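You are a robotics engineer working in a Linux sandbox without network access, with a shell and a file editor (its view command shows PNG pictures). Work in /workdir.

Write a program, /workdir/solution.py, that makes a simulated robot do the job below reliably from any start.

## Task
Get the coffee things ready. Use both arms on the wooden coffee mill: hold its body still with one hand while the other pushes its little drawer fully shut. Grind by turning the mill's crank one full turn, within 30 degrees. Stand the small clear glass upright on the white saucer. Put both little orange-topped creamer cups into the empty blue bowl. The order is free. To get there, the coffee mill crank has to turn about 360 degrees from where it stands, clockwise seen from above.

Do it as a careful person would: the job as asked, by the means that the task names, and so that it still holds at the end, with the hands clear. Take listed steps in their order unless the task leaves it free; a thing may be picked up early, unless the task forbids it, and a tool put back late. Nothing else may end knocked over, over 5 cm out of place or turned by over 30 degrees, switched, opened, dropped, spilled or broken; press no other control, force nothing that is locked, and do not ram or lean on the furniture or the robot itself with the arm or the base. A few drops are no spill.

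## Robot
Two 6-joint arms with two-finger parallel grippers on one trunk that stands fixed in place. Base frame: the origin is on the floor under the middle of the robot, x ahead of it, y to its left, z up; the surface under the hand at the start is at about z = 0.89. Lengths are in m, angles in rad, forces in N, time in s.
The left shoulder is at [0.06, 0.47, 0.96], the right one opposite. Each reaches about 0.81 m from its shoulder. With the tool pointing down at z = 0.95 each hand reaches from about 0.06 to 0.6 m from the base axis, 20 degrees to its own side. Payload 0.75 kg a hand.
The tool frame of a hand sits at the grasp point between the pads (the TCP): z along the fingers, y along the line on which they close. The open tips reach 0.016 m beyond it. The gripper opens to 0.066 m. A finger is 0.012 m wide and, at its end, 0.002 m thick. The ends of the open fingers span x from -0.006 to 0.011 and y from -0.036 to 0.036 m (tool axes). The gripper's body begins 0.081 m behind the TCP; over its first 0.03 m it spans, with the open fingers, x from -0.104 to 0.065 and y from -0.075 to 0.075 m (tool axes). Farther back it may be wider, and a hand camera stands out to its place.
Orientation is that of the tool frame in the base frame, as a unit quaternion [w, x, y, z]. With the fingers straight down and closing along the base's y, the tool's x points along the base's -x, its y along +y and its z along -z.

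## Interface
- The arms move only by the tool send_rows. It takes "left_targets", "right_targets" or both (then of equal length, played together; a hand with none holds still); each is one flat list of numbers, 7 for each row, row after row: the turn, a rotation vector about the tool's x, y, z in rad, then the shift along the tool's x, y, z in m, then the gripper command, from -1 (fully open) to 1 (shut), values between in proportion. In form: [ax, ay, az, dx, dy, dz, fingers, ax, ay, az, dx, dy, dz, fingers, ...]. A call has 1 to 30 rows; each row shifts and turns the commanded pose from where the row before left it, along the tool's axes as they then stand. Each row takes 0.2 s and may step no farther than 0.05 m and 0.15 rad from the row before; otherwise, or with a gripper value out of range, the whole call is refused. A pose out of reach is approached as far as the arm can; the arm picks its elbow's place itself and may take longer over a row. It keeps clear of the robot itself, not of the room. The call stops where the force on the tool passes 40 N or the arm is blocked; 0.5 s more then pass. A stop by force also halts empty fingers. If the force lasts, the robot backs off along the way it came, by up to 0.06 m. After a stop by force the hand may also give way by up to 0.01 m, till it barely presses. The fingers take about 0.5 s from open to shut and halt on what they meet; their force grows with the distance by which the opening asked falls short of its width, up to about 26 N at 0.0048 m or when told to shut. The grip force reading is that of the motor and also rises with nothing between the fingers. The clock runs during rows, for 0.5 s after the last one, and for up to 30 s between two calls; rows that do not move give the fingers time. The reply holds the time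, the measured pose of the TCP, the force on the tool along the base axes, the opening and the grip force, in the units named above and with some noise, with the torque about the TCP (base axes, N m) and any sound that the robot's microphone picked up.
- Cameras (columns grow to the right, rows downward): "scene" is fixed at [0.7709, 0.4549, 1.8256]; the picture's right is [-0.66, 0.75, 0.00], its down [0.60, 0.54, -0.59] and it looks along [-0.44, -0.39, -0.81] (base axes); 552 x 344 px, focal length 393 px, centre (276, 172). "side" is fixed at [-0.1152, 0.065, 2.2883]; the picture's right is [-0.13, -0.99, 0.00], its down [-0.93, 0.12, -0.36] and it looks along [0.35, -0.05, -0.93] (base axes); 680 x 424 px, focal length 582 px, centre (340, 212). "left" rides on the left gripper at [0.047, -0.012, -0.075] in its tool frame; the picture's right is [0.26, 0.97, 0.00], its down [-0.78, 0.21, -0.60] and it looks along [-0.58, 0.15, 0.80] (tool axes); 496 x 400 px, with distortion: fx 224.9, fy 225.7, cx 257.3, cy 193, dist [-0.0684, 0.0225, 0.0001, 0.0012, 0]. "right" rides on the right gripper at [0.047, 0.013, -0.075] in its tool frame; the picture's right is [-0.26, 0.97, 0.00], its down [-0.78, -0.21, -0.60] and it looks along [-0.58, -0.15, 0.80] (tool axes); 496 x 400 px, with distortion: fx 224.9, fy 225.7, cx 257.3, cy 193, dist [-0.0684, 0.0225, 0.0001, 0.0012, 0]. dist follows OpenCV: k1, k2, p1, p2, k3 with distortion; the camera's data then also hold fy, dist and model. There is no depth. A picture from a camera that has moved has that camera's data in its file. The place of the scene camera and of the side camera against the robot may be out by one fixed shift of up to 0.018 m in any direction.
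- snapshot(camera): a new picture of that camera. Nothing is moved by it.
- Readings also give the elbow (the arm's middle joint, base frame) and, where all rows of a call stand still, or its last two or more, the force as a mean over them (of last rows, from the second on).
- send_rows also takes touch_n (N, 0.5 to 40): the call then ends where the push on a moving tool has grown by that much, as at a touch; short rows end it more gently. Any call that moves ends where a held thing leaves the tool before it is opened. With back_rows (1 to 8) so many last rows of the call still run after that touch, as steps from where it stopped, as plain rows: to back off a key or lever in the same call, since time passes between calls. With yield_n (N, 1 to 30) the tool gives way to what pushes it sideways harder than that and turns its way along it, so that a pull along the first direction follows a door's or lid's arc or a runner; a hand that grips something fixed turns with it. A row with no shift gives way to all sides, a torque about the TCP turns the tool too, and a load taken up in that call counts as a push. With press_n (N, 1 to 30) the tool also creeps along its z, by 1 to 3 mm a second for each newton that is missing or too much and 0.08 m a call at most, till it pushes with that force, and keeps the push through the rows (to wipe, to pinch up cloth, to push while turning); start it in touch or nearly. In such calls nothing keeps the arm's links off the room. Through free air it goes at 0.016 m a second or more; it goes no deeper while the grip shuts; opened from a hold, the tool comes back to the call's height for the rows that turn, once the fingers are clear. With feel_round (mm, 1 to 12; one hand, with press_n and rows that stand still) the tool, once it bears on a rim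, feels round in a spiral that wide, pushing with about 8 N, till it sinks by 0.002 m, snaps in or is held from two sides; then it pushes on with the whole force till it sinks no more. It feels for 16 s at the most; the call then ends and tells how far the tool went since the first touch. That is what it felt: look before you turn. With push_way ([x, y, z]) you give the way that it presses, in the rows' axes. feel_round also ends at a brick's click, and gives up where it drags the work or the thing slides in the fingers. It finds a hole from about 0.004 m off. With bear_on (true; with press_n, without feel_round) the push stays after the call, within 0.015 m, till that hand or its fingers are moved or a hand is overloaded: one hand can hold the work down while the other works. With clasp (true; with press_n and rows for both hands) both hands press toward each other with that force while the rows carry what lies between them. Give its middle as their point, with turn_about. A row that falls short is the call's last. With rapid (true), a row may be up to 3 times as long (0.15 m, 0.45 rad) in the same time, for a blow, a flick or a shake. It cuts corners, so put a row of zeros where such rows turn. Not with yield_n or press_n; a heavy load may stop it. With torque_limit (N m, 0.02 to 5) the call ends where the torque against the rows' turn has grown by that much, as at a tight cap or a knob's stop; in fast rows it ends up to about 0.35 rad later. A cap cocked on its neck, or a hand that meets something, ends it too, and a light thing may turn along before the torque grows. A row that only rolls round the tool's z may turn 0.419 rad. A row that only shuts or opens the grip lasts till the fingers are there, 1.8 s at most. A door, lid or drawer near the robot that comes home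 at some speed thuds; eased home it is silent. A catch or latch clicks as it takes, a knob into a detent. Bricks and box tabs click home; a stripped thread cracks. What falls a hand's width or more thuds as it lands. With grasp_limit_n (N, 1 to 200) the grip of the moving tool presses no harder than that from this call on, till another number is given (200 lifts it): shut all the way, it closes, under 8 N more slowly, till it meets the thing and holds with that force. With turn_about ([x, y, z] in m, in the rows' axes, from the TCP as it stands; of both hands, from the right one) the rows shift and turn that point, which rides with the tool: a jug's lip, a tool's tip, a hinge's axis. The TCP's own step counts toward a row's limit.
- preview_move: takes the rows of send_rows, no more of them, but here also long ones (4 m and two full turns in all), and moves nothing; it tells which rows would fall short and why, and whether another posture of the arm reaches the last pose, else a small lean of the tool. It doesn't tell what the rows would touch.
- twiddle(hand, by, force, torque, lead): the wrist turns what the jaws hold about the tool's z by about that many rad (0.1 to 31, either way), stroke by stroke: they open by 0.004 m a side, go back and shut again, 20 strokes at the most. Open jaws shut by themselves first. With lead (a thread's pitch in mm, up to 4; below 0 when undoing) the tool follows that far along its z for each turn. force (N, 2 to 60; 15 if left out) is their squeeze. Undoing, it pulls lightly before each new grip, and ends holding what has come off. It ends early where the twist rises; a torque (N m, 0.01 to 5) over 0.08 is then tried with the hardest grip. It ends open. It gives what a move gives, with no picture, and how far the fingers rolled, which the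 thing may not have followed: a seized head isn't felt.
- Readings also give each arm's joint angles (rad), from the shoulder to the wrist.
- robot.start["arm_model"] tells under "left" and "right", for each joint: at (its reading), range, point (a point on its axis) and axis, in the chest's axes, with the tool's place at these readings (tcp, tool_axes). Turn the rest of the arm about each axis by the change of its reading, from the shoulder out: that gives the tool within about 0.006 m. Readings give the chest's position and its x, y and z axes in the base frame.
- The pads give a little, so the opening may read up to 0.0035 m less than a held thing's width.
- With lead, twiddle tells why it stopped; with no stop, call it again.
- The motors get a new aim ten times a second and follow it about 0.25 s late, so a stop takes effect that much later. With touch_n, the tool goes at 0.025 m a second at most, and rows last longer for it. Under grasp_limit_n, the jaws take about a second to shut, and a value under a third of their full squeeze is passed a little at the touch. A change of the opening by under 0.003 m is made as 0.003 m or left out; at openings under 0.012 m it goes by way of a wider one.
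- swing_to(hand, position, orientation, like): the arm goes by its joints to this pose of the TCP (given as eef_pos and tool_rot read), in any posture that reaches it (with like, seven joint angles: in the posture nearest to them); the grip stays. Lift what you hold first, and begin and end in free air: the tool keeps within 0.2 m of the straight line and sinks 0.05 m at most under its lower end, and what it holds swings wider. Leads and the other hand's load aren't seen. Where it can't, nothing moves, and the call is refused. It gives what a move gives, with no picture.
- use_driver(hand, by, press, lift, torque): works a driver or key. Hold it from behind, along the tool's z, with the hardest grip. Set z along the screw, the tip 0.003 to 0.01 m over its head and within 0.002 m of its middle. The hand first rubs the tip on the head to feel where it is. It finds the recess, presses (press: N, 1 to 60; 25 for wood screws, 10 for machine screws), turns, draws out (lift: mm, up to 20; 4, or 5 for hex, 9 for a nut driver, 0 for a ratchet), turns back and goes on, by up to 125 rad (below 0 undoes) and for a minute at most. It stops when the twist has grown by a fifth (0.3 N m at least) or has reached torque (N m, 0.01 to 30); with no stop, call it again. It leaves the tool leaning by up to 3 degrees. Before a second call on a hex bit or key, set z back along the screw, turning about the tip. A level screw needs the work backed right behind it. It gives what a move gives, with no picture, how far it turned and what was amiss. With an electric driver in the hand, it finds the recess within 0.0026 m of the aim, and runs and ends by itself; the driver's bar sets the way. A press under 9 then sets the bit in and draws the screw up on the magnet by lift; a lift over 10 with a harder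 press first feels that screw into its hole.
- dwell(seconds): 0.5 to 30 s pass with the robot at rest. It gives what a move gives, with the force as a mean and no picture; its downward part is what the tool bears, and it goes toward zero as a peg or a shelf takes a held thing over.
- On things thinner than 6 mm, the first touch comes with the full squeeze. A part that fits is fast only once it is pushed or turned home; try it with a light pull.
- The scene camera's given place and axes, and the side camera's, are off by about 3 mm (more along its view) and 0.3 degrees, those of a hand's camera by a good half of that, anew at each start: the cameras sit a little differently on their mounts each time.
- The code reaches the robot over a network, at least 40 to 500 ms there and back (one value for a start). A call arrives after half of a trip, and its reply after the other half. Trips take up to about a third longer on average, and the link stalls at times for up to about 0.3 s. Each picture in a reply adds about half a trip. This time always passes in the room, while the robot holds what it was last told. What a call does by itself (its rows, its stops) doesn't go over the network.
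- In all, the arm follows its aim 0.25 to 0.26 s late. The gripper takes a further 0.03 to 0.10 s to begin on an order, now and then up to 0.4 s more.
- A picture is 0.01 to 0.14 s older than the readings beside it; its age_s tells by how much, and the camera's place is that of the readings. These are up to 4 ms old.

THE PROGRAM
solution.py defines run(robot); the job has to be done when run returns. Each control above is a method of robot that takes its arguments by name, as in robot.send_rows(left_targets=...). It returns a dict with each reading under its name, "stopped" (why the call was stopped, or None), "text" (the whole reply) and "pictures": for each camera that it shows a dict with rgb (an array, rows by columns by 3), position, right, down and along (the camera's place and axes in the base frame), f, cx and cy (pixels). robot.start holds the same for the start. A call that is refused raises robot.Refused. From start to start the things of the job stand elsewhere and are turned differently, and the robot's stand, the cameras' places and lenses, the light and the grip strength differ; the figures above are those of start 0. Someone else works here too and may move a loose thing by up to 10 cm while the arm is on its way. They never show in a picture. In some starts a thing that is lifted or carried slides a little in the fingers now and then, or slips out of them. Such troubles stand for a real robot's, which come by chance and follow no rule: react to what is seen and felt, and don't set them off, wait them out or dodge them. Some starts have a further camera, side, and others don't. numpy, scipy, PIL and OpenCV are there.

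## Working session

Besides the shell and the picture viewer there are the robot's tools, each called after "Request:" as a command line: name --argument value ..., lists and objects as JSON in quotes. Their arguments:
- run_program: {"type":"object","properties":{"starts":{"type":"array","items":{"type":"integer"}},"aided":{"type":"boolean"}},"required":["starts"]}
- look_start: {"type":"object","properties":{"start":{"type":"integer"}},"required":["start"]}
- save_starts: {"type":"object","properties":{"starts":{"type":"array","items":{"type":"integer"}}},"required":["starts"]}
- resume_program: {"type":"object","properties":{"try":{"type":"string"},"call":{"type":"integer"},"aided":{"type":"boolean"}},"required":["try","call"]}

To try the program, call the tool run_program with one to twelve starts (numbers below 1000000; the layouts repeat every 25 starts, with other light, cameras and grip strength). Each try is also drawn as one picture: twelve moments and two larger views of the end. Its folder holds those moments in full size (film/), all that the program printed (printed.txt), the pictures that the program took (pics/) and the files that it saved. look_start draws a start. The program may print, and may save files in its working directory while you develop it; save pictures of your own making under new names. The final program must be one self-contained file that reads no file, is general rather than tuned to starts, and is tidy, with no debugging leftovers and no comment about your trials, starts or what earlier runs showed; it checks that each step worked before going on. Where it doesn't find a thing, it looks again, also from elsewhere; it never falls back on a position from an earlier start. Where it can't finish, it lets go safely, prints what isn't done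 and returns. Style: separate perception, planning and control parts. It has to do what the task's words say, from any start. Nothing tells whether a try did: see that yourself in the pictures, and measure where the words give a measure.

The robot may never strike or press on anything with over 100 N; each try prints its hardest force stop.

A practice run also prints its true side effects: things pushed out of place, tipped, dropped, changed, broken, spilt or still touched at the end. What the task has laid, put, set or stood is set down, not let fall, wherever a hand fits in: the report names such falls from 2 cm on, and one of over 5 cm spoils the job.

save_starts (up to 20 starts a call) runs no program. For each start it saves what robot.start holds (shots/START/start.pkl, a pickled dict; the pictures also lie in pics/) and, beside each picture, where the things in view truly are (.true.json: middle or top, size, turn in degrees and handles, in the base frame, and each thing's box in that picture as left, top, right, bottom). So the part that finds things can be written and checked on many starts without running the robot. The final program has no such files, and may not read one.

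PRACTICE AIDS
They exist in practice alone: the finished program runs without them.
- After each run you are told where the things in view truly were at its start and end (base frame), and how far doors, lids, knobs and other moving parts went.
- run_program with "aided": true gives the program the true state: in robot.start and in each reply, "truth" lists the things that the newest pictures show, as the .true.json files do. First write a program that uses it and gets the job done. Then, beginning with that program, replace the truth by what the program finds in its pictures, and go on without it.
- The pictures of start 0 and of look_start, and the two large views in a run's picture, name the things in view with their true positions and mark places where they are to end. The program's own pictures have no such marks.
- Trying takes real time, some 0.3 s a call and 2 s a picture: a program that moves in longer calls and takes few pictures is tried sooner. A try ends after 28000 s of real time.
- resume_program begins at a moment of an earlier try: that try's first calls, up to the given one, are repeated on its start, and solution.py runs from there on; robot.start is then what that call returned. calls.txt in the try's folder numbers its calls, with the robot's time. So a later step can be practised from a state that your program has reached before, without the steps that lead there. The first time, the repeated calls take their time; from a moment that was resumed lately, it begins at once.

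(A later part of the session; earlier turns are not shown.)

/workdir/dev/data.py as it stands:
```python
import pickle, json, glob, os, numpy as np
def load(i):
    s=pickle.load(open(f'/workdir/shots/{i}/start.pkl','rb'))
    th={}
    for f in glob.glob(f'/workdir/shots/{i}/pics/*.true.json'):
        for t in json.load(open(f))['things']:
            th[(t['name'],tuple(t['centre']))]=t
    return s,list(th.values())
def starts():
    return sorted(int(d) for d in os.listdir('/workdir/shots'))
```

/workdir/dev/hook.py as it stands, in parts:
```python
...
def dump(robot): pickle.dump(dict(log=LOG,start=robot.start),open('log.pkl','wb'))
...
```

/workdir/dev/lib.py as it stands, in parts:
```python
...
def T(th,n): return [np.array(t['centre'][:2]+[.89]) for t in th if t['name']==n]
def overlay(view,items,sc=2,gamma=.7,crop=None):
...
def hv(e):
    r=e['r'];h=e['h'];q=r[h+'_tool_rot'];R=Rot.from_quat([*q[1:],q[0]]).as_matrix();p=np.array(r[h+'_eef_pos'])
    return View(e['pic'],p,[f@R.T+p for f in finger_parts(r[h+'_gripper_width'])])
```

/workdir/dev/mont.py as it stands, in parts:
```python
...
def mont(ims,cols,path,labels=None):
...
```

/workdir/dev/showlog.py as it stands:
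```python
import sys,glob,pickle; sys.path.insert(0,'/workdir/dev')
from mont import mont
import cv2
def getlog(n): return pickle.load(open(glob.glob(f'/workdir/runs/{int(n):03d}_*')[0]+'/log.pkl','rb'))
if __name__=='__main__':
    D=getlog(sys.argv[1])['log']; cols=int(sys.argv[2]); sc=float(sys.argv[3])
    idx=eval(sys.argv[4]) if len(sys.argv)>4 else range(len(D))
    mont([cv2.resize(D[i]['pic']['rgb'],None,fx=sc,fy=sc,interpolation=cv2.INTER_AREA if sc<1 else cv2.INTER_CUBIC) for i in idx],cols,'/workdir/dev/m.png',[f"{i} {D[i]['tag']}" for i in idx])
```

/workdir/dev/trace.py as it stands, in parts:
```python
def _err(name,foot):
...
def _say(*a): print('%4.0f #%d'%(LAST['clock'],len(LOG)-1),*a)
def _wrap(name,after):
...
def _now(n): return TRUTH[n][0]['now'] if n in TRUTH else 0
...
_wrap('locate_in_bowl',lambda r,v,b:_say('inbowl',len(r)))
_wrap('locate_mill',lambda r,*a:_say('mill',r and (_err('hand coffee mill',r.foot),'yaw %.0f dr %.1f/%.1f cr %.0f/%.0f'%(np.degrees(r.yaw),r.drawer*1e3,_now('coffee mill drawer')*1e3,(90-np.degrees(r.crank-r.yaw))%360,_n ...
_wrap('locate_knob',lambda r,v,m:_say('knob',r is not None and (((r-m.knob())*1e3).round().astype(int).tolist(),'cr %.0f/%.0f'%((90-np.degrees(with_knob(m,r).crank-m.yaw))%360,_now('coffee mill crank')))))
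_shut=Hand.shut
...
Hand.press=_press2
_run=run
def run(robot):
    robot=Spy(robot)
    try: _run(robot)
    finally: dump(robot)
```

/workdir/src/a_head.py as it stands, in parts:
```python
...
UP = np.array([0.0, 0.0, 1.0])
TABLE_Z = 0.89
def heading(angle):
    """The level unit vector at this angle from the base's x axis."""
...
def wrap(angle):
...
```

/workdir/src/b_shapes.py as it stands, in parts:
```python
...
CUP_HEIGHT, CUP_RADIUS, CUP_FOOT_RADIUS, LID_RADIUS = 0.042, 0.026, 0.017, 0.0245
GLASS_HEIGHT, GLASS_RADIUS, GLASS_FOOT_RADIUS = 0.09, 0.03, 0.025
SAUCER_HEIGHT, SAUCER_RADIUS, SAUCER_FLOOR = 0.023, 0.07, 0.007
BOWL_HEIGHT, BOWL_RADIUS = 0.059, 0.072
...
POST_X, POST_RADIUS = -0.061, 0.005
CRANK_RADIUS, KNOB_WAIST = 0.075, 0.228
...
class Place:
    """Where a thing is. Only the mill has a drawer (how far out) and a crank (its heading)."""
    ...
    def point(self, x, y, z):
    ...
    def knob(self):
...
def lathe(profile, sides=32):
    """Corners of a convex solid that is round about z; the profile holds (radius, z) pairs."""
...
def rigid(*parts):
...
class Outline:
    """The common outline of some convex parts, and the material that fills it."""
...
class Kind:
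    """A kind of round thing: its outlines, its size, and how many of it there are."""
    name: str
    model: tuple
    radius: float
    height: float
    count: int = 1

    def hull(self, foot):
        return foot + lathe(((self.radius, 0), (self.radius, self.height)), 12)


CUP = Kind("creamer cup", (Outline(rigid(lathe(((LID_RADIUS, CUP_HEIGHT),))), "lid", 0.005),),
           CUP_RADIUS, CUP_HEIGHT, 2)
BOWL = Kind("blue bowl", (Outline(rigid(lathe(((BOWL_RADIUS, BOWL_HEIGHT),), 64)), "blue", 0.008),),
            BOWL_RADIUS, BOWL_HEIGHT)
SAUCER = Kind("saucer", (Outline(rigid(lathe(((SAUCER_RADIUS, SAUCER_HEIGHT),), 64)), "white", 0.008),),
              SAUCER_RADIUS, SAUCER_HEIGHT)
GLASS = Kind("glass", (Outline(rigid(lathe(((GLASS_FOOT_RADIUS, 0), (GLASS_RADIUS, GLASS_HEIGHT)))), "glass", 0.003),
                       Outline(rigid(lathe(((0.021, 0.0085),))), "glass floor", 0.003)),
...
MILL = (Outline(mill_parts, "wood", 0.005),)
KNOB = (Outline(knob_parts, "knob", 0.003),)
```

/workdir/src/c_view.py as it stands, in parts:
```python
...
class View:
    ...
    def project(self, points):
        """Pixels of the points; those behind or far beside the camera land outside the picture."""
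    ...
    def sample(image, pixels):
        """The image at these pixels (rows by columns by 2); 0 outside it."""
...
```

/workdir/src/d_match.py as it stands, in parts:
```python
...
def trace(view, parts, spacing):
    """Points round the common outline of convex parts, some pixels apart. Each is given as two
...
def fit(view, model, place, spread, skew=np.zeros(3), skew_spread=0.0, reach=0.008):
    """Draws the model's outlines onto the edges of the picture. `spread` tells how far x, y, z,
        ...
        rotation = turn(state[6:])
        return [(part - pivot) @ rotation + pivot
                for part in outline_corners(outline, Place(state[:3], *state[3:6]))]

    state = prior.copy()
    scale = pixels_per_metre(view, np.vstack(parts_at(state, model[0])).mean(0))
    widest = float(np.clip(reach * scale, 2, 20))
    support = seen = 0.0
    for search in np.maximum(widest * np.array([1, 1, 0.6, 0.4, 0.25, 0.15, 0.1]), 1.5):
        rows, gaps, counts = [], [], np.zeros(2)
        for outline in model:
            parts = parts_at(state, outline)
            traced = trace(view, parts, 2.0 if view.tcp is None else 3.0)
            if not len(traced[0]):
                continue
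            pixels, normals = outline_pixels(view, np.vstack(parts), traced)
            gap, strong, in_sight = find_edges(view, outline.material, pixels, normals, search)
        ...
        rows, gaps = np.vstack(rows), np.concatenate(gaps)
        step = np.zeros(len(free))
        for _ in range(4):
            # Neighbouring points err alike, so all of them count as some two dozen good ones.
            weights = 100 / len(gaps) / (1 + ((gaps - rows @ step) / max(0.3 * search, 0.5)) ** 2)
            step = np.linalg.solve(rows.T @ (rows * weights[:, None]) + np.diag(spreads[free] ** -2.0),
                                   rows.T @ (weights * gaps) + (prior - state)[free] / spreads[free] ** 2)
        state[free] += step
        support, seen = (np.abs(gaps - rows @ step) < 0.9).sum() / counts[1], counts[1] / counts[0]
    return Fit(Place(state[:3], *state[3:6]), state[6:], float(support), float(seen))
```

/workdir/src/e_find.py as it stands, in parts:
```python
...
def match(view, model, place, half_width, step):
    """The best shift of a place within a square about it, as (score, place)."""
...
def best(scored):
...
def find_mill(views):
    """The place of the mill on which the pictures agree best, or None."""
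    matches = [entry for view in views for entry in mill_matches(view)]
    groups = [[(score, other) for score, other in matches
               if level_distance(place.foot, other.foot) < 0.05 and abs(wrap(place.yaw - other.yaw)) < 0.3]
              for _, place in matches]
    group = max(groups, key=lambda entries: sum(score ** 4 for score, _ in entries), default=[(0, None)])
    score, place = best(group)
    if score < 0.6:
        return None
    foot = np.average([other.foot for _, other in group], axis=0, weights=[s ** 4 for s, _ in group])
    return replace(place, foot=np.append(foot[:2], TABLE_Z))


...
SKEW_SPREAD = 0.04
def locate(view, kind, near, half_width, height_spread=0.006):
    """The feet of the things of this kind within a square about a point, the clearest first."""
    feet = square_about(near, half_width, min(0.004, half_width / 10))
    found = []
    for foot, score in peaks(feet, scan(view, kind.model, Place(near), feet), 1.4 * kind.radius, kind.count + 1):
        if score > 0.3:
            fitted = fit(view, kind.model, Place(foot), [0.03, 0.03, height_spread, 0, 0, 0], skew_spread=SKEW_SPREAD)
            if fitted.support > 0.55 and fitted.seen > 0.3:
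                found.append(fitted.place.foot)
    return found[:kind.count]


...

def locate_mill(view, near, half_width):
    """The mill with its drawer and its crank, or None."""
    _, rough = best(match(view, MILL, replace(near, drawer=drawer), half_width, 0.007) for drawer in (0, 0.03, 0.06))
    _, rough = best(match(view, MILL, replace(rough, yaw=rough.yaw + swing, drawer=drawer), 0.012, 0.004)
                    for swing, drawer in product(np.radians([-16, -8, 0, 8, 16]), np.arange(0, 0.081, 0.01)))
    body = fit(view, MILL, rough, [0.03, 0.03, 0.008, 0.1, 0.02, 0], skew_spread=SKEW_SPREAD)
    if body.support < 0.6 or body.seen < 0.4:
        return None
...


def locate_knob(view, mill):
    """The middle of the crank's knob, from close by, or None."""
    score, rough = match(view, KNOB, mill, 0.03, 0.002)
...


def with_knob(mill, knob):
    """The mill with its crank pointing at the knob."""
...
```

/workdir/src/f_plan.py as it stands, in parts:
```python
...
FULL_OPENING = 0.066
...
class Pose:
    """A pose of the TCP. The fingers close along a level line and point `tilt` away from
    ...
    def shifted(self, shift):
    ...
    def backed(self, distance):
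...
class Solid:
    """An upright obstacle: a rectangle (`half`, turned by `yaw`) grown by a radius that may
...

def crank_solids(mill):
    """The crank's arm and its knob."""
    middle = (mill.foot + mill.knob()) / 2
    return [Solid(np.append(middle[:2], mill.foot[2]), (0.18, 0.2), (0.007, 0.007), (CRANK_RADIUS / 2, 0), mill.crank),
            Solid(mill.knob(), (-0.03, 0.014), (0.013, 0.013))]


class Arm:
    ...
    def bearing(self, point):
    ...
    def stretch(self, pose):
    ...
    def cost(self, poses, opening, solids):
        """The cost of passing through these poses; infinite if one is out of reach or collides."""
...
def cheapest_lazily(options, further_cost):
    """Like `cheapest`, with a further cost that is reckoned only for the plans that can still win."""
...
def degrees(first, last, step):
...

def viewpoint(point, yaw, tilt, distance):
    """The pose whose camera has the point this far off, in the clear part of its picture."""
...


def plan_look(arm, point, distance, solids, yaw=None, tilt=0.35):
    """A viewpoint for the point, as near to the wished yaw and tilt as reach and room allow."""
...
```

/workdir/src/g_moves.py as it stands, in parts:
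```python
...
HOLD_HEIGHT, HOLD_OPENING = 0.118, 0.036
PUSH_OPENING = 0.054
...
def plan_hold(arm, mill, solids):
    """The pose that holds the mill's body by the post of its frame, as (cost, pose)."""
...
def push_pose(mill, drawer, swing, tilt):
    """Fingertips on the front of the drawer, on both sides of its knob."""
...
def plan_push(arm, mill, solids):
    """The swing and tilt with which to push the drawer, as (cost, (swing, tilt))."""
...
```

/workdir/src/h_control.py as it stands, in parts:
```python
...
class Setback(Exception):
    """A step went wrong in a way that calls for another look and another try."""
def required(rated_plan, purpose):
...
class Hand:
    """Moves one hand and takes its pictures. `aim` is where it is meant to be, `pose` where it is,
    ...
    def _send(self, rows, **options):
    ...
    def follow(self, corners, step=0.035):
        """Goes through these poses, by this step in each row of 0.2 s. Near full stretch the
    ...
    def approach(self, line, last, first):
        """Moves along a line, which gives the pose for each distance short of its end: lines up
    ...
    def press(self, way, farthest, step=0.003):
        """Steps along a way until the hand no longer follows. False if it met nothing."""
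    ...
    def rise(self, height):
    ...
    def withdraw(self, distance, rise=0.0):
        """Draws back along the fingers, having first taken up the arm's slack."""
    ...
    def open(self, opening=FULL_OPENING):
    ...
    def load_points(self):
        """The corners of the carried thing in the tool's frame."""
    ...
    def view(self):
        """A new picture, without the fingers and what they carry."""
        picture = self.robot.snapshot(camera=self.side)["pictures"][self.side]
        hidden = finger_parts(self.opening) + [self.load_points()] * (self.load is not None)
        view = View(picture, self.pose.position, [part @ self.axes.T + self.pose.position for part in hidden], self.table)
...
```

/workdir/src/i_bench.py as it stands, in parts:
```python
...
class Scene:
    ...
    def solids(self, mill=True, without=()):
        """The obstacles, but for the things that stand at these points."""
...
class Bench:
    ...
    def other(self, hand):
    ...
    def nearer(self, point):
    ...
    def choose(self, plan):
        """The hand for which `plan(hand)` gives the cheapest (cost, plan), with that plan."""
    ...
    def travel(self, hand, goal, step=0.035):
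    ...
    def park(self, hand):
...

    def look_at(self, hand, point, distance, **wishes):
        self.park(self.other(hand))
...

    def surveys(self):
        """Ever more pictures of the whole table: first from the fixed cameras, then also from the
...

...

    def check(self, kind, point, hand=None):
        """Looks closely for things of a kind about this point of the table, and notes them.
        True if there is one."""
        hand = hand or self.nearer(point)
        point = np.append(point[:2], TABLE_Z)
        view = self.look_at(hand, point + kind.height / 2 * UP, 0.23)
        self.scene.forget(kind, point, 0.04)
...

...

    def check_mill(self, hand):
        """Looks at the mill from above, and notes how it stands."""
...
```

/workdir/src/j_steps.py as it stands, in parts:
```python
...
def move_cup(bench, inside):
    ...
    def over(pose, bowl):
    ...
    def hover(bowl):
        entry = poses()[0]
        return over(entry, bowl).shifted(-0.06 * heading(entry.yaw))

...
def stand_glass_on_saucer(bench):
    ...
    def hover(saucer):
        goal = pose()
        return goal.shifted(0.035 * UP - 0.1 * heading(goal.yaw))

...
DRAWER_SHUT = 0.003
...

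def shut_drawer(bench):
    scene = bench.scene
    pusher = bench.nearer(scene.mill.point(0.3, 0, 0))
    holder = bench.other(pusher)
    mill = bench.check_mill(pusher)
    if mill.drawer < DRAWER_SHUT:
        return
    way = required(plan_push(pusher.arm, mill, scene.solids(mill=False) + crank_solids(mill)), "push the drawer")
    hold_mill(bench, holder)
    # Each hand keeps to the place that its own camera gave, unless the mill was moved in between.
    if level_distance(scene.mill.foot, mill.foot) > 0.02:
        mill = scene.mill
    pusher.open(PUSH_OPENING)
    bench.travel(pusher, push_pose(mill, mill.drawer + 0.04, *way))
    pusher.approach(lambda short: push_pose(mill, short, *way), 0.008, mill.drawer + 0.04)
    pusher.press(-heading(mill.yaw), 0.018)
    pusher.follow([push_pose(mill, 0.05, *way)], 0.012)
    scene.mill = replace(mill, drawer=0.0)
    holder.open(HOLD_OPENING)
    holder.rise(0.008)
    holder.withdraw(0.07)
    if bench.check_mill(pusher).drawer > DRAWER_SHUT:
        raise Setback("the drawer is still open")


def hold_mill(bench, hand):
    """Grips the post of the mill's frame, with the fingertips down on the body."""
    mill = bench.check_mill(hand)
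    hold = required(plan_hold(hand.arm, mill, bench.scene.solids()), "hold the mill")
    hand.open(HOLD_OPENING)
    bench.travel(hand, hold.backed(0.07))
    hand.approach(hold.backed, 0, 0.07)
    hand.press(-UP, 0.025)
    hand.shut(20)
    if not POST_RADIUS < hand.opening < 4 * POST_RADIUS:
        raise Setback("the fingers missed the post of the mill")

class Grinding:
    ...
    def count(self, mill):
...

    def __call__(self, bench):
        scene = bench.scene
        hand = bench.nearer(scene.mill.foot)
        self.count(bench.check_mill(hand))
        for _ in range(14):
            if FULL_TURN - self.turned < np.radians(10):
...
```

View /workdir/dev/m.png

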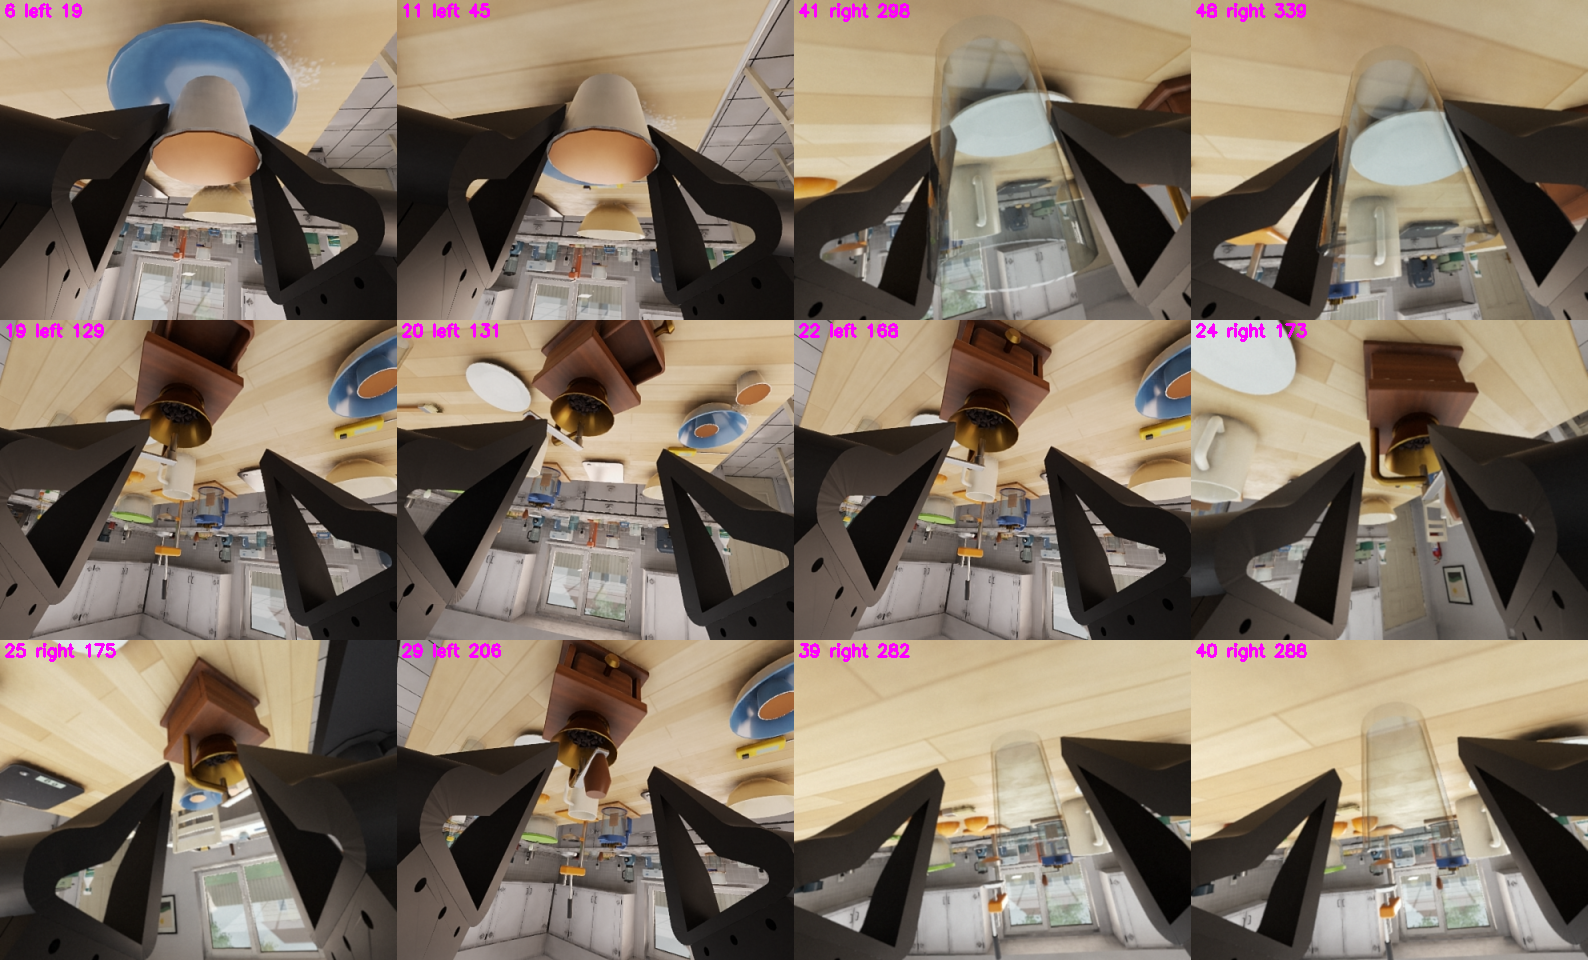

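```bash
cd /workdir/runs/013_start0 && sed -n '1,6p;130,150p' calls.txt | cut -c1-220; cd /workdir/dev; python - <<'P'
from lib import *
D=getlog(13)
for i in (21,24,26,27,38,39,41):
    e=D['log'][i]; print(i,e['r']['text'][:300].replace('\n',' | '))
e=D['log'][19]; 
for i in (19,38):
  e=D['log'][i]; v=hv(e); r=e['r'];h=e['h'];q=r[h+'_tool_rot'];R=Rot.from_quat([*q[1:],q[0]]).as_matrix()
  print(h,r[h+'_gripper_width'])
  for pitch in range(-10,41,5):
    print('%3d'%pitch,''.join('.' if v.sample(v.clear,v.project(v.position+R@np.array([-np.tan(np.radians(pitch)),np.tan(np.radians(l)),1])*.2)[None,None])[0,0]>.9 else '#' for l in range(-50,51,5)))
P
```

```text
1 0.3 s snapshot
2 1.0 s snapshot
3 8.8 s send_rows
4 9.3 s snapshot
5 12.7 s send_rows
6 13.1 s snapshot
130 200.9 s send_rows
131 201.4 s snapshot
132 206.8 s send_rows
133 210.1 s send_rows
134 210.6 s snapshot
135 214.1 s send_rows
136 217.3 s send_rows
137 218.7 s send_rows
138 219.9 s send_rows
139 221.1 s send_rows
140 222.6 s send_rows
141 224.2 s send_rows
142 225.8 s send_rows
143 227.4 s send_rows
144 228.6 s send_rows
145 229.8 s send_rows
146 232.0 s send_rows
147 233.8 s send_rows
148 237.3 s send_rows
149 238.5 s send_rows
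150 240.0 s send_rows
21 clock: 210.1 | left_eef_pos: [0.2831, 0.4702, 1.1712] | left_tool_rot: [0.003, -0.001, 1.0, 0.001] | left_wrist_force: [-5.1, -0.4, -6.9] | left_moment: [0.1, -0.28, 0.1] | left_gripper_width: 0.066 | left_grip_force: 0.0 | left_joint angles: [0.002, -0.384, 0.0, 1.58, -0.002, 1.941, 0.002] | left_elbow: [0.0031, 0
24 clock: 284.6 | left_eef_pos: [0.2823, 0.4692, 1.1715] | left_tool_rot: [0.003, -0.003, 1.0, -0.001] | left_wrist_force: [-5.5, -2.2, -8.2] | left_moment: [0.11, -0.24, 0.07] | left_gripper_width: 0.0541 | left_grip_force: 0.0 | left_joint angles: [0.002, -0.384, 0.0, 1.576, 0.003, 1.946, 0.005] | left_elbow: [0.003
26 clock: 294.3 | left_eef_pos: [0.2825, 0.4695, 1.1724] | left_tool_rot: [0.003, -0.003, 1.0, -0.002] | left_wrist_force: [-2.9, -1.5, -3.5] | left_moment: [0.05, -0.19, 0.09] | left_gripper_width: 0.0541 | left_grip_force: 0.0 | left_joint angles: [0.0, -0.384, 0.0, 1.573, 0.003, 1.948, 0.005] | left_elbow: [0.0029,
27 clock: 301.4 | left_eef_pos: [0.2827, 0.4696, 1.1725] | left_tool_rot: [0.003, -0.003, 1.0, -0.002] | left_wrist_force: [-2.5, -0.6, -0.9] | left_moment: [0.03, -0.12, 0.06] | left_gripper_width: 0.0541 | left_grip_force: 0.2 | left_joint angles: [0.0, -0.382, 0.0, 1.573, 0.003, 1.948, 0.005] | left_elbow: [0.0029,
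38 clock: 516.3 | left_eef_pos: [0.2796, 0.4696, 1.1726] | left_tool_rot: [0.01, -0.003, 1.0, -0.003] | left_wrist_force: [0.9, 1.2, 0.8] | left_moment: [-0.01, -0.03, -0.01] | left_gripper_width: 0.0524 | left_grip_force: 0.1 | left_joint angles: [-0.003, -0.4, 0.0, 1.585, 0.007, 1.939, 0.003] | left_elbow: [-0.002, 
39 clock: 520.5 | left_eef_pos: [0.2795, 0.4696, 1.1727] | left_tool_rot: [0.01, -0.003, 1.0, -0.003] | left_wrist_force: [0.2, 0.0, 0.8] | left_moment: [0.02, -0.02, -0.01] | left_gripper_width: 0.0524 | left_grip_force: 0.0 | left_joint angles: [-0.003, -0.4, 0.0, 1.585, 0.007, 1.939, 0.003] | left_elbow: [-0.002, 0
41 clock: 543.0 | left_eef_pos: [0.2793, 0.4695, 1.1729] | left_tool_rot: [0.01, -0.003, 1.0, -0.003] | left_wrist_force: [0.5, 0.5, 1.0] | left_moment: [0.0, -0.01, 0.03] | left_gripper_width: 0.0524 | left_grip_force: 0.1 | left_joint angles: [-0.003, -0.401, 0.0, 1.585, 0.007, 1.939, 0.003] | left_elbow: [-0.002, 0
left 0.066
-10 ##############.....##
 -5 ##########..........#
  0 #######.............#
  5 ####.................
 10 ##...................
 15 ##...................
 20 ##...................
 25 #.....##........##...
 30 #..#####........#####
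 35 ########........#####
 40 ########.........####
right 0.052
-10 #......##############
 -5 #..........##########
  0 ...............######
  5 ..................###
 10 ...................##
 15 ...................##
 20 ...................##
 25 ....##......##.....##
 30 .#####......######.##
 35 ######......#########
 40 #####........########
```

```bash
cd /workdir/dev && cat > t17.py <<'P'
from lib import *
from scipy.optimize import minimize
D=getlog(13); th=D['start']['truth']; tr=T(th,'cereal bowl')[0]
idx=[2,7,12,19,20,29,6]
V=[hv(D['log'][i]) for i in idx]
def model(r): return (Outline(rigid(lathe(tuple(zip(r,(0,.012,.026,.044,.059))),48)),'blue',.008),)
ims=[]
for r in ([.03,.046,.058,.068,.072],[.026,.042,.055,.066,.072],[.034,.048,.059,.068,.072],[.03,.044,.056,.0665,.072]):
    M=model(r); F=[fit(v,M,match(v,M,Place(tr),.02,.003)[1],[.03,.03,.006,0,0,0],skew_spread=.04) for v in V]
    print(r,[(round(f.support,2),((f.place.foot-tr)*1e3).round().astype(int).tolist()) for f in F])
    if len(ims)==0: ims=[overlay(v,[(M,f.place,f.skew,(0,255,0))],2,crop=420) for v,f in zip(V,F)]
mont(ims,4,'m.png',idx)
P
python t17.py
```

```text
[0.03, 0.046, 0.058, 0.068, 0.072] [(0.98, [2, -2, -1]), (0.96, [4, -2, 1]), (0.98, [4, -1, 1]), (0.92, [43, -10, -5]), (0.66, [8, 3, -3]), (0.93, [50, -11, -5]), (0.61, [4, -2, 0])]
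[0.026, 0.042, 0.055, 0.066, 0.072] [(1.0, [0, 0, -4]), (1.0, [1, 0, -2]), (1.0, [0, 0, -3]), (0.96, [32, -9, -7]), (0.66, [11, 2, -2]), (0.96, [39, -13, -5]), (0.72, [0, 3, -2])]
[0.034, 0.048, 0.059, 0.068, 0.072] [(0.98, [2, -2, -1]), (0.96, [4, -1, 0]), (0.98, [3, -2, 0]), (0.85, [49, -10, -6]), (0.68, [8, 5, -2]), (0.85, [56, -11, -6]), (0.57, [3, -1, -1])]
[0.03, 0.044, 0.056, 0.0665, 0.072] [(1.0, [0, 0, -3]), (0.99, [1, -1, -2]), (0.99, [1, -1, -2]), (0.95, [38, -13, -6]), (0.63, [9, 2, -2]), (0.92, [43, -12, -6]), (0.65, [-1, 3, -1])]
```

View /workdir/dev/m.png

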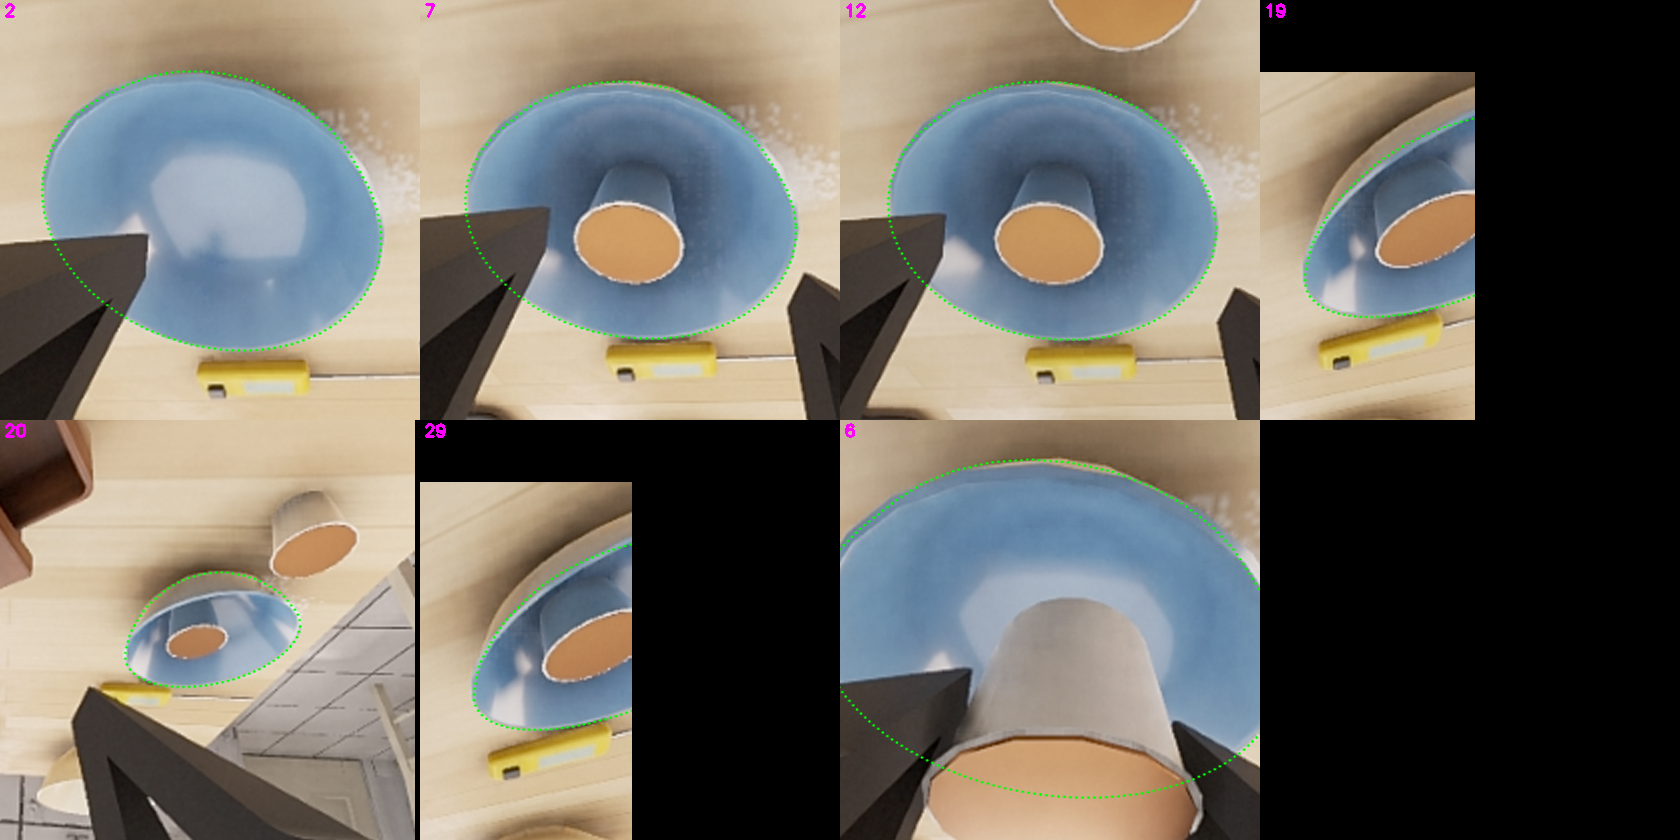

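```bash
cd /workdir && python - <<'P'
s=open('src/d_match.py').read()
s=s.replace('''        support, seen = (np.abs(gaps - rows @ step) < 0.9).sum() / counts[1], counts[1] / counts[0]''','''        close = np.abs(gaps - rows @ step) < max(0.9, 0.0007 * scale)
        support, seen = close.sum() / counts[1], counts[1] / counts[0]''')
s=s.replace("0.25, 0.15, 0.1]), 1.5):","0.25, 0.15, 0.15]), 1.5):")
open('src/d_match.py','w').write(s)

s=open('src/e_find.py').read()
s=s.replace("        if score > 0.3:\n            fitted","        if score > 0.2:\n            fitted").replace("fitted.support > 0.55 and fitted.seen > 0.3","fitted.support > 0.55 and fitted.seen > 0.2")
a=s.index('def locate_mill('); b=s.index('def locate_knob(')
s=s[:a]+'''def locate_mill(view, near, half_width, drawers):
    """The mill within a square about a place, with its drawer out by about one of the given
    lengths, or None."""
    _, rough = best(match(view, MILL, replace(near, drawer=drawer), half_width, 0.007) for drawer in drawers[::3])
    _, rough = best(match(view, MILL, replace(rough, yaw=rough.yaw + swing, drawer=drawer), 0.012, 0.004)
                    for swing, drawer in product(np.radians([-16, -8, 0, 8, 16]), drawers))
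    found = fit(view, MILL, rough, [0.03, 0.03, 0.008, 0.1, 0.01 if len(drawers) > 1 else 0, 0], skew_spread=SKEW_SPREAD)
    if found.support < 0.6 or found.seen < 0.3:
        return None
    return replace(found.place, crank=near.crank + found.place.yaw - near.yaw)


def locate_crank(view, mill):
    """The mill with its crank where the picture shows it, or None."""
    score, rough = best(match(view, KNOB, replace(mill, crank=crank), 0.012, 0.003)
                        for crank in np.radians(np.arange(0, 360, 8)))
    found = fit(view, KNOB, rough, [0.015, 0.015, 0.005, 0, 0, 0])
    return with_knob(mill, found.place.knob()) if score > 0.55 and found.support > 0.6 and found.seen > 0.7 else None


'''+s[b:]
open('src/e_find.py','w').write(s)

s=open('src/f_plan.py').read()
a=s.index('def viewpoint(')
s=s[:a]+'''def plan_look(arm, point, distance, solids, sight=None, slant=0.6):
    """A pose whose camera has the point this far off in the clear part of its picture, as
    (cost, pose). It looks toward the heading `sight` and by `slant` away from straight down,
    as far as reach and room allow."""
    sight = arm.bearing(point) if sight is None else sight
    inward = np.sign(arm.shoulder[1])
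    camera, clear = np.array([0.047, -0.012 * inward, -0.075]), np.array([-0.19, 0.2 * inward, 0.96])

    def rated(yaw, tilt, back):
        axes = Pose(point, yaw, tilt).axes
        ray = axes @ clear
        pose = Pose(point - axes @ camera - (distance + back) * ray, yaw, tilt)
        swing, lean = wrap(np.arctan2(ray[1], ray[0]) - sight), np.arccos(-ray[2]) - slant
        return swing ** 2 + lean ** 2 + 4 * back, pose

    options = product(arm.bearing(point) + degrees(-90, 90, 10), degrees(-10, 70, 10), (0, 0.04, 0.08))
    return cheapest_lazily([rated(*option) for option in options],
                           lambda pose: arm.cost([pose, pose.shifted(-0.015 * UP)], FULL_OPENING, solids))
'''
s=s.replace('''def crank_solids(mill):
    """The crank's arm and its knob."""
''','''def crank_solids(mill):
    """The crank's arm and its knob, or all that they sweep while their heading is unknown."""
    if np.isnan(mill.crank):
        return [Solid(mill.foot, (0.18, 0.242), (CRANK_RADIUS + 0.013,) * 2)]
''')
open('src/f_plan.py','w').write(s)

s=open('src/e_find.py').read()
s=s.replace("    return replace(place, foot=np.append(foot[:2], TABLE_Z))","    return replace(place, foot=np.append(foot[:2], TABLE_Z), crank=np.nan)")
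s=s.replace('''    _, rough = best(match(view, MILL, replace(near, drawer=drawer), half_width''','''    _, rough = best(match(view, MILL, Place(near.foot, near.yaw, drawer), half_width''')
s=s.replace('''"""The place of the mill on which the pictures agree best, or None."""''','''"""The place of the mill on which the pictures agree best, its crank unknown, or None."""''')
open('src/e_find.py','w').write(s)

s=open('src/h_control.py').read()
s=s.replace('''        """A new picture, without the fingers and what they carry."""''','''        """A new picture, without the fingers and what can't be seen through between them."""''')
s=s.replace("[self.load_points()] * (self.load is not None)","[self.load_points()] * (self.load is CUP)")
open('src/h_control.py','w').write(s)

s=open('src/b_shapes.py').read()
s=s.replace('''    radius: float
    height: float
    count: int = 1

    def hull(self, foot):
        return foot + lathe(((self.radius, 0), (self.radius, self.height)), 12)
''','''    foot_radius: float
    radius: float
    height: float
    count: int = 1

    def hull(self, foot):
        return foot + lathe(((self.foot_radius, 0), (self.radius, self.height)), 12)
''').replace("           CUP_RADIUS, CUP_HEIGHT, 2)","           CUP_FOOT_RADIUS, CUP_RADIUS, CUP_HEIGHT, 2)").replace("            BOWL_RADIUS, BOWL_HEIGHT)","            0.03, BOWL_RADIUS, BOWL_HEIGHT)").replace("              SAUCER_RADIUS, SAUCER_HEIGHT)","              0.04, SAUCER_RADIUS, SAUCER_HEIGHT)").replace("             GLASS_RADIUS, GLASS_HEIGHT)","             GLASS_FOOT_RADIUS, GLASS_RADIUS, GLASS_HEIGHT)")
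open('src/b_shapes.py','w').write(s)

s=open('src/i_bench.py').read()
a=s.index('    def look_at('); b=s.index('    def surveys(')
s=s[:a]+'''    def look_at(self, point, distance, hand=None, **wishes):
        """A picture of the point from the given hand, or from the one that has the best view."""
        def plan(one):
            return plan_look(one.arm, point, distance, self.scene.solids(), **wishes)

        hand, pose = (hand, required(plan(hand), "look")) if hand else self.choose(plan)
        self.park(self.other(hand))
        self.travel(hand, pose)
        hand.open()
        self.last_view = hand.view()
        return self.last_view

'''+s[b:]
s=s.replace('''    def check(self, kind, point, hand=None):''','''    def check(self, kind, point):''').replace('''        hand = hand or self.nearer(point)
''','').replace("self.look_at(hand, point + kind.height / 2 * UP, 0.23)","self.look_at(point + kind.height / 2 * UP, 0.23, self.nearer(point))")
a=s.index('    def check_mill(')
s=s[:a]+'''    def check_mill(self, hand=None):
        """Notes how the mill's body stands. With no hand given, looks across the drawer's way,
        and notes how far that is out as well."""
        mill = self.scene.mill
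        middle = mill.point(mill.drawer / 2, 0, 0.06)
        across = min((mill.yaw + 1.75, mill.yaw - 1.75), key=lambda sight: abs(wrap(sight)))
        drawers = [mill.drawer] if hand else np.arange(0, 0.081, 0.01)
        for distance, swing in ((0.3, 0), (0.36, 0.25), (0.36, -0.25)):
            sight = swing + (hand.arm.bearing(middle) if hand else across)
            found = locate_mill(self.look_at(middle, distance, hand, sight=sight, slant=0.75), mill, 0.12, drawers)
            if found:
                self.scene.mill = found
                return found
        raise Setback("the coffee mill is not where it was")

    def check_crank(self, hand):
        mill = self.scene.mill
        hub = mill.foot + KNOB_WAIST * UP
        for swing, slant in ((0, 1.1), (0.5, 1.2), (-0.5, 0.9)):
            found = locate_crank(self.look_at(hub, 0.24, hand, sight=hand.arm.bearing(hub) + swing, slant=slant), mill)
            if found:
                self.scene.mill = found
                return found
        raise Setback("the crank's knob is not to be seen")
'''
open('src/i_bench.py','w').write(s)

s=open('src/j_steps.py').read()
s=s.replace('''        return over(entry, bowl).shifted(-0.06 * heading(entry.yaw))''','''        return over(replace(entry, position=bowl - 0.045 * heading(entry.yaw)), bowl)''')
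s=s.replace("goal.shifted(0.035 * UP - 0.1 * heading(goal.yaw))","goal.shifted(0.035 * UP - 0.05 * heading(goal.yaw))")
a=s.index('def shut_drawer('); b=s.index('def hold_mill(')
s=s[:a]+'''def shut_drawer(bench):
    scene = bench.scene
    if bench.check_mill().drawer < DRAWER_SHUT:
        return
    pusher = bench.nearer(scene.mill.point(0.3, 0, 0))
    holder = bench.other(pusher)
    hold_mill(bench, holder)
    push_drawer(bench, pusher)
    holder.open(HOLD_OPENING)
    holder.rise(0.008)
    holder.withdraw(0.07)
    if bench.check_mill().drawer > DRAWER_SHUT:
        raise Setback("the drawer is still open")


def refined_mill(bench, hand):
    """The mill as this hand sees it from close by."""
    mill = bench.scene.mill
    return locate_mill(hand.view(), mill, 0.015, [mill.drawer]) or mill


def push_drawer(bench, hand):
    scene = bench.scene
    mill = scene.mill
    way = required(plan_push(hand.arm, mill, scene.solids(mill=False) + crank_solids(mill)), "push the drawer")
    hand.open(PUSH_OPENING)
    bench.travel(hand, push_pose(mill, mill.drawer + 0.045, *way))
    mill = refined_mill(bench, hand)
    hand.approach(lambda out: push_pose(mill, out, *way), 0.006, mill.drawer + 0.045)
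    hand.press(-heading(mill.yaw), 0.02)
    scene.mill = replace(scene.mill, drawer=0.0)
    hand.follow([push_pose(mill, 0.05, *way)], 0.012)


'''+s[b:]
s=s.replace('''    mill = bench.check_mill(hand)
    hold = required(plan_hold(hand.arm, mill, bench.scene.solids()), "hold the mill")
    hand.open(HOLD_OPENING)
    bench.travel(hand, hold.backed(0.07))
''','''    bench.check_mill(hand)
    mill = bench.check_crank(hand)
    hold = required(plan_hold(hand.arm, mill, bench.scene.solids()), "hold the mill")
    hand.open(HOLD_OPENING)
    bench.travel(hand, hold.backed(0.07))
    hold = replace(hold, position=refined_mill(bench, hand).point(POST_X, 0, HOLD_HEIGHT))
''')
s=s.replace('''        self.count(bench.check_mill(hand))
        for _ in range(14):''','''        self.check(hand)
        for _ in range(14):''').replace('''                self.count(bench.check_mill(hand))
                stroke = required''','''                bench.check_mill(hand)
                stroke = required''').replace('''                self.count(bench.check_mill(hand))
        raise''','''                self.check(hand)
        raise''').replace('''    def __call__(self, bench):''','''    def check(self, hand):
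        self.bench.check_mill(hand)
        self.count(self.bench.check_crank(hand))

    def __call__(self, bench):''')
open('src/j_steps.py','w').write(s)

s=open('dev/trace.py').read()
a=s.index("_wrap('locate_mill'"); b=s.index("_wrap('locate_knob'")
s=s[:a]+'''_wrap('locate_mill',lambda r,*a:_say('mill',r and (_err('hand coffee mill',r.foot),'yaw %.0f dr %.1f/%.1f'%(np.degrees(r.yaw),r.drawer*1e3,_now('coffee mill drawer')*1e3))))
_wrap('locate_crank',lambda r,*a:_say('crank',r and '%.0f/%.0f'%((90-np.degrees(r.crank-r.yaw))%360,_now('coffee mill crank'))))
'''+s[b:]
s=s.replace("_run=run",'''_send=Hand._send; MOVES=[]
def _send2(h,rows,**o):
    c=h._commanded[0]; a=h.aim
    try: _send(h,rows,**o)
    finally:
        extra=[l for l in LAST['text'].split('\\n') if not l.startswith(('left_','right_','clock','chest','truth')) and l.strip()]
        MOVES.append(dict(side=h.side,t=LAST['clock'],n=len(rows),cmd=c,aim=(a.position,a.yaw,a.tilt),pos=h.pose.position,yaw=h.pose.yaw,tilt=h.pose.tilt,F=LAST[h.side+'_wrist_force'],w=h.opening,extra=extra,q=LAST[h.side+'_joint angles'],stretch=h.arm.stretch(h.pose),ways=h.slack.ways))
Hand._send=_send2
_run=run''').replace("finally: dump(robot)","finally: dump(robot); pickle.dump(MOVES,open('moves.pkl','wb'))")
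open('dev/trace.py','w').write(s)
P
dev/build.sh hook.py trace.py
```

```text
1659 solution.py
```

Request:
run_program --starts '[0]' --aided true

```text
start 0: the program crashed; ended at 174 s after 105 calls; force stops 0; side effects: none; picture: runs/014_start0/film.png
truly, at the start (base frame, m): hand coffee mill middle [0.45, -0.005, 0.981], turned -150.0 degrees; coffee mill drawer middle [0.416, 0.054, 0.924], slid to 0.06 (shut 0.0, open 0.08); coffee mill crank middle [0.4, -0.034, 1.103], turned to -0.0 degrees (shut 0.0, open 360.0); small glass middle [0.381, -0.38, 0.935], turned 81.0 degrees; saucer middle [0.502, -0.236, 0.902], turned -28.0 degrees; creamer cup middle [0.408, 0.245, 0.911], turned 146.0 degrees; cereal bowl middle [0.596, 0.251, 0.92], turned -22.0 degrees; creamer cup middle [0.337, 0.357, 0.911], turned -107.0 degrees; basting brush middle [0.565, -0.586, 0.897], turned 90.0 degrees
truly, at the end (base frame, m): hand coffee mill middle [0.449, -0.003, 0.981], turned -150.0 degrees; coffee mill drawer middle [0.415, 0.056, 0.924], slid to 0.06 (shut 0.0, open 0.08); coffee mill crank middle [0.394, -0.02, 1.103], turned to 12.9 degrees (shut 0.0, open 360.0); small glass middle [0.381, -0.38, 0.935], turned 81.0 degrees; saucer middle [0.502, -0.236, 0.902], turned -28.0 degrees; creamer cup middle [0.314, 0.26, 0.911], turned 145.0 degrees; cereal bowl middle [0.596, 0.251, 0.92], turned -22.0 degrees; creamer cup middle [0.337, 0.357, 0.911], turned -107.0 degrees; coffee mill hopper middle [0.449, -0.003, 1.011], turned 90.0 degrees; cream jug middle [0.694, -0.255, 0.955], turned -90.0 degrees
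truly, parts that move: coffee mill drawer slides from 0 (shut) to 80 (open) mm: 60 at the start, 60 to 60 on the way, 60 at the end; coffee mill crank turns from 0 (shut) to 360 (open) degrees: -0 at the start, -1.5 to 12.9 on the way, 12.9 at the end; thermometer button slides from 0 (shut) to 4 (open) mm: -0 at the start, -0 to -0 on the way, -0 at the end; kitchen scale tare button slides from 0 (shut) to 2 (open) mm: -0 at the start, -0 to -0 on the way, -0 at the end
, 4, 5]]
  37 #7 creamer cup []
Setback: the creamer cup is no longer in front of the hand
Not done: the creamer cups are not in the bowl
  52 #8 mill ([-6, 7, 5], 'yaw 121 dr 59.4/60.0')
  58 #9 mill ([-2, 2, 8], 'yaw 120 dr 59.4/60.0')
  62 #10 crank 360/-0
  67 #11 mill ([8, -2, -1], 'yaw 119 dr 59.4/60.0')
  81 #11 press True 2 lag -32
  83 #11 shut right 0.0 tilt 69 z 89
Setback: the fingers missed the post of the mill
  99 #12 mill ([-6, 8, 5], 'yaw 121 dr 59.0/60.0')
 104 #13 mill ([-2, 2, 7], 'yaw 120 dr 59.0/60.0')
 108 #14 crank 360/-0
 114 #15 mill ([8, -1, 0], 'yaw 118 dr 59.0/60.0')
 134 #15 press False 27 lag -32
 136 #15 shut right 0.0 tilt 69 z 74
Setback: the fingers missed the post of the mill
Not done: the mill's drawer is not shut
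 150 #16 mill ([-1, 2, 9], 'yaw 120 dr 59.0/60.0')
 155 #17 crank 358/-2
 159 #18 knob ([3, 0, -5], 'cr 357/-2')
 172 #18 shut right 0.0124 tilt 44 z 215
Setback: the fingers missed the crank's knob
   !! stopped 105 stopped in row 1 (right hand): the held thing left the tool; the commanded pose is now the measured one
Traceback (most recent call last):
  File "solution.py", line 1587, in run
    step(bench)
    ~~~~^^^^^^^
  File "solution.py", line 1532, in __call__
    self.stroke(hand, stroke)
    ~~~~~~~~~~~^^^^^^^^^^^^^^
  File "solution.py", line 1556, in stroke
    raise Setback("the fingers missed the crank's knob")
<run_path>.Setback: the fingers missed the crank's knob

During handling of the above exception, another exception occurred:

Traceback (most recent call last):
  File "solution.py", line 1658, in run
    try: _run(robot)
         ~~~~^^^^^^^
  File "solution.py", line 1591, in run
    recover(bench)
    ~~~~~~~^^^^^^^
  File "solution.py", line 1573, in recover
    hand.open()
    ~~~~~~~~~^^
  File "solution.py", line 1124, in open
    self._send([[0] * 6 + [self.fingers]])
    ~~~~~~~~~~^^^^^^^^^^^^^^^^^^^^^^^^^^^^
  File "solution.py", line 1650, in _send2
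    try: _send(h,rows,**o)
         ~~~~~^^^^^^^^^^^^
  File "solution.py", line 1055, in _send
    raise Setback(f"the {self.side} hand was stopped: {reply['stopped']}")
<run_path>.Setback: the left hand was stopped: stopped in row 1 (right hand): the held thing left the tool; the commanded pose is now the measured one
```

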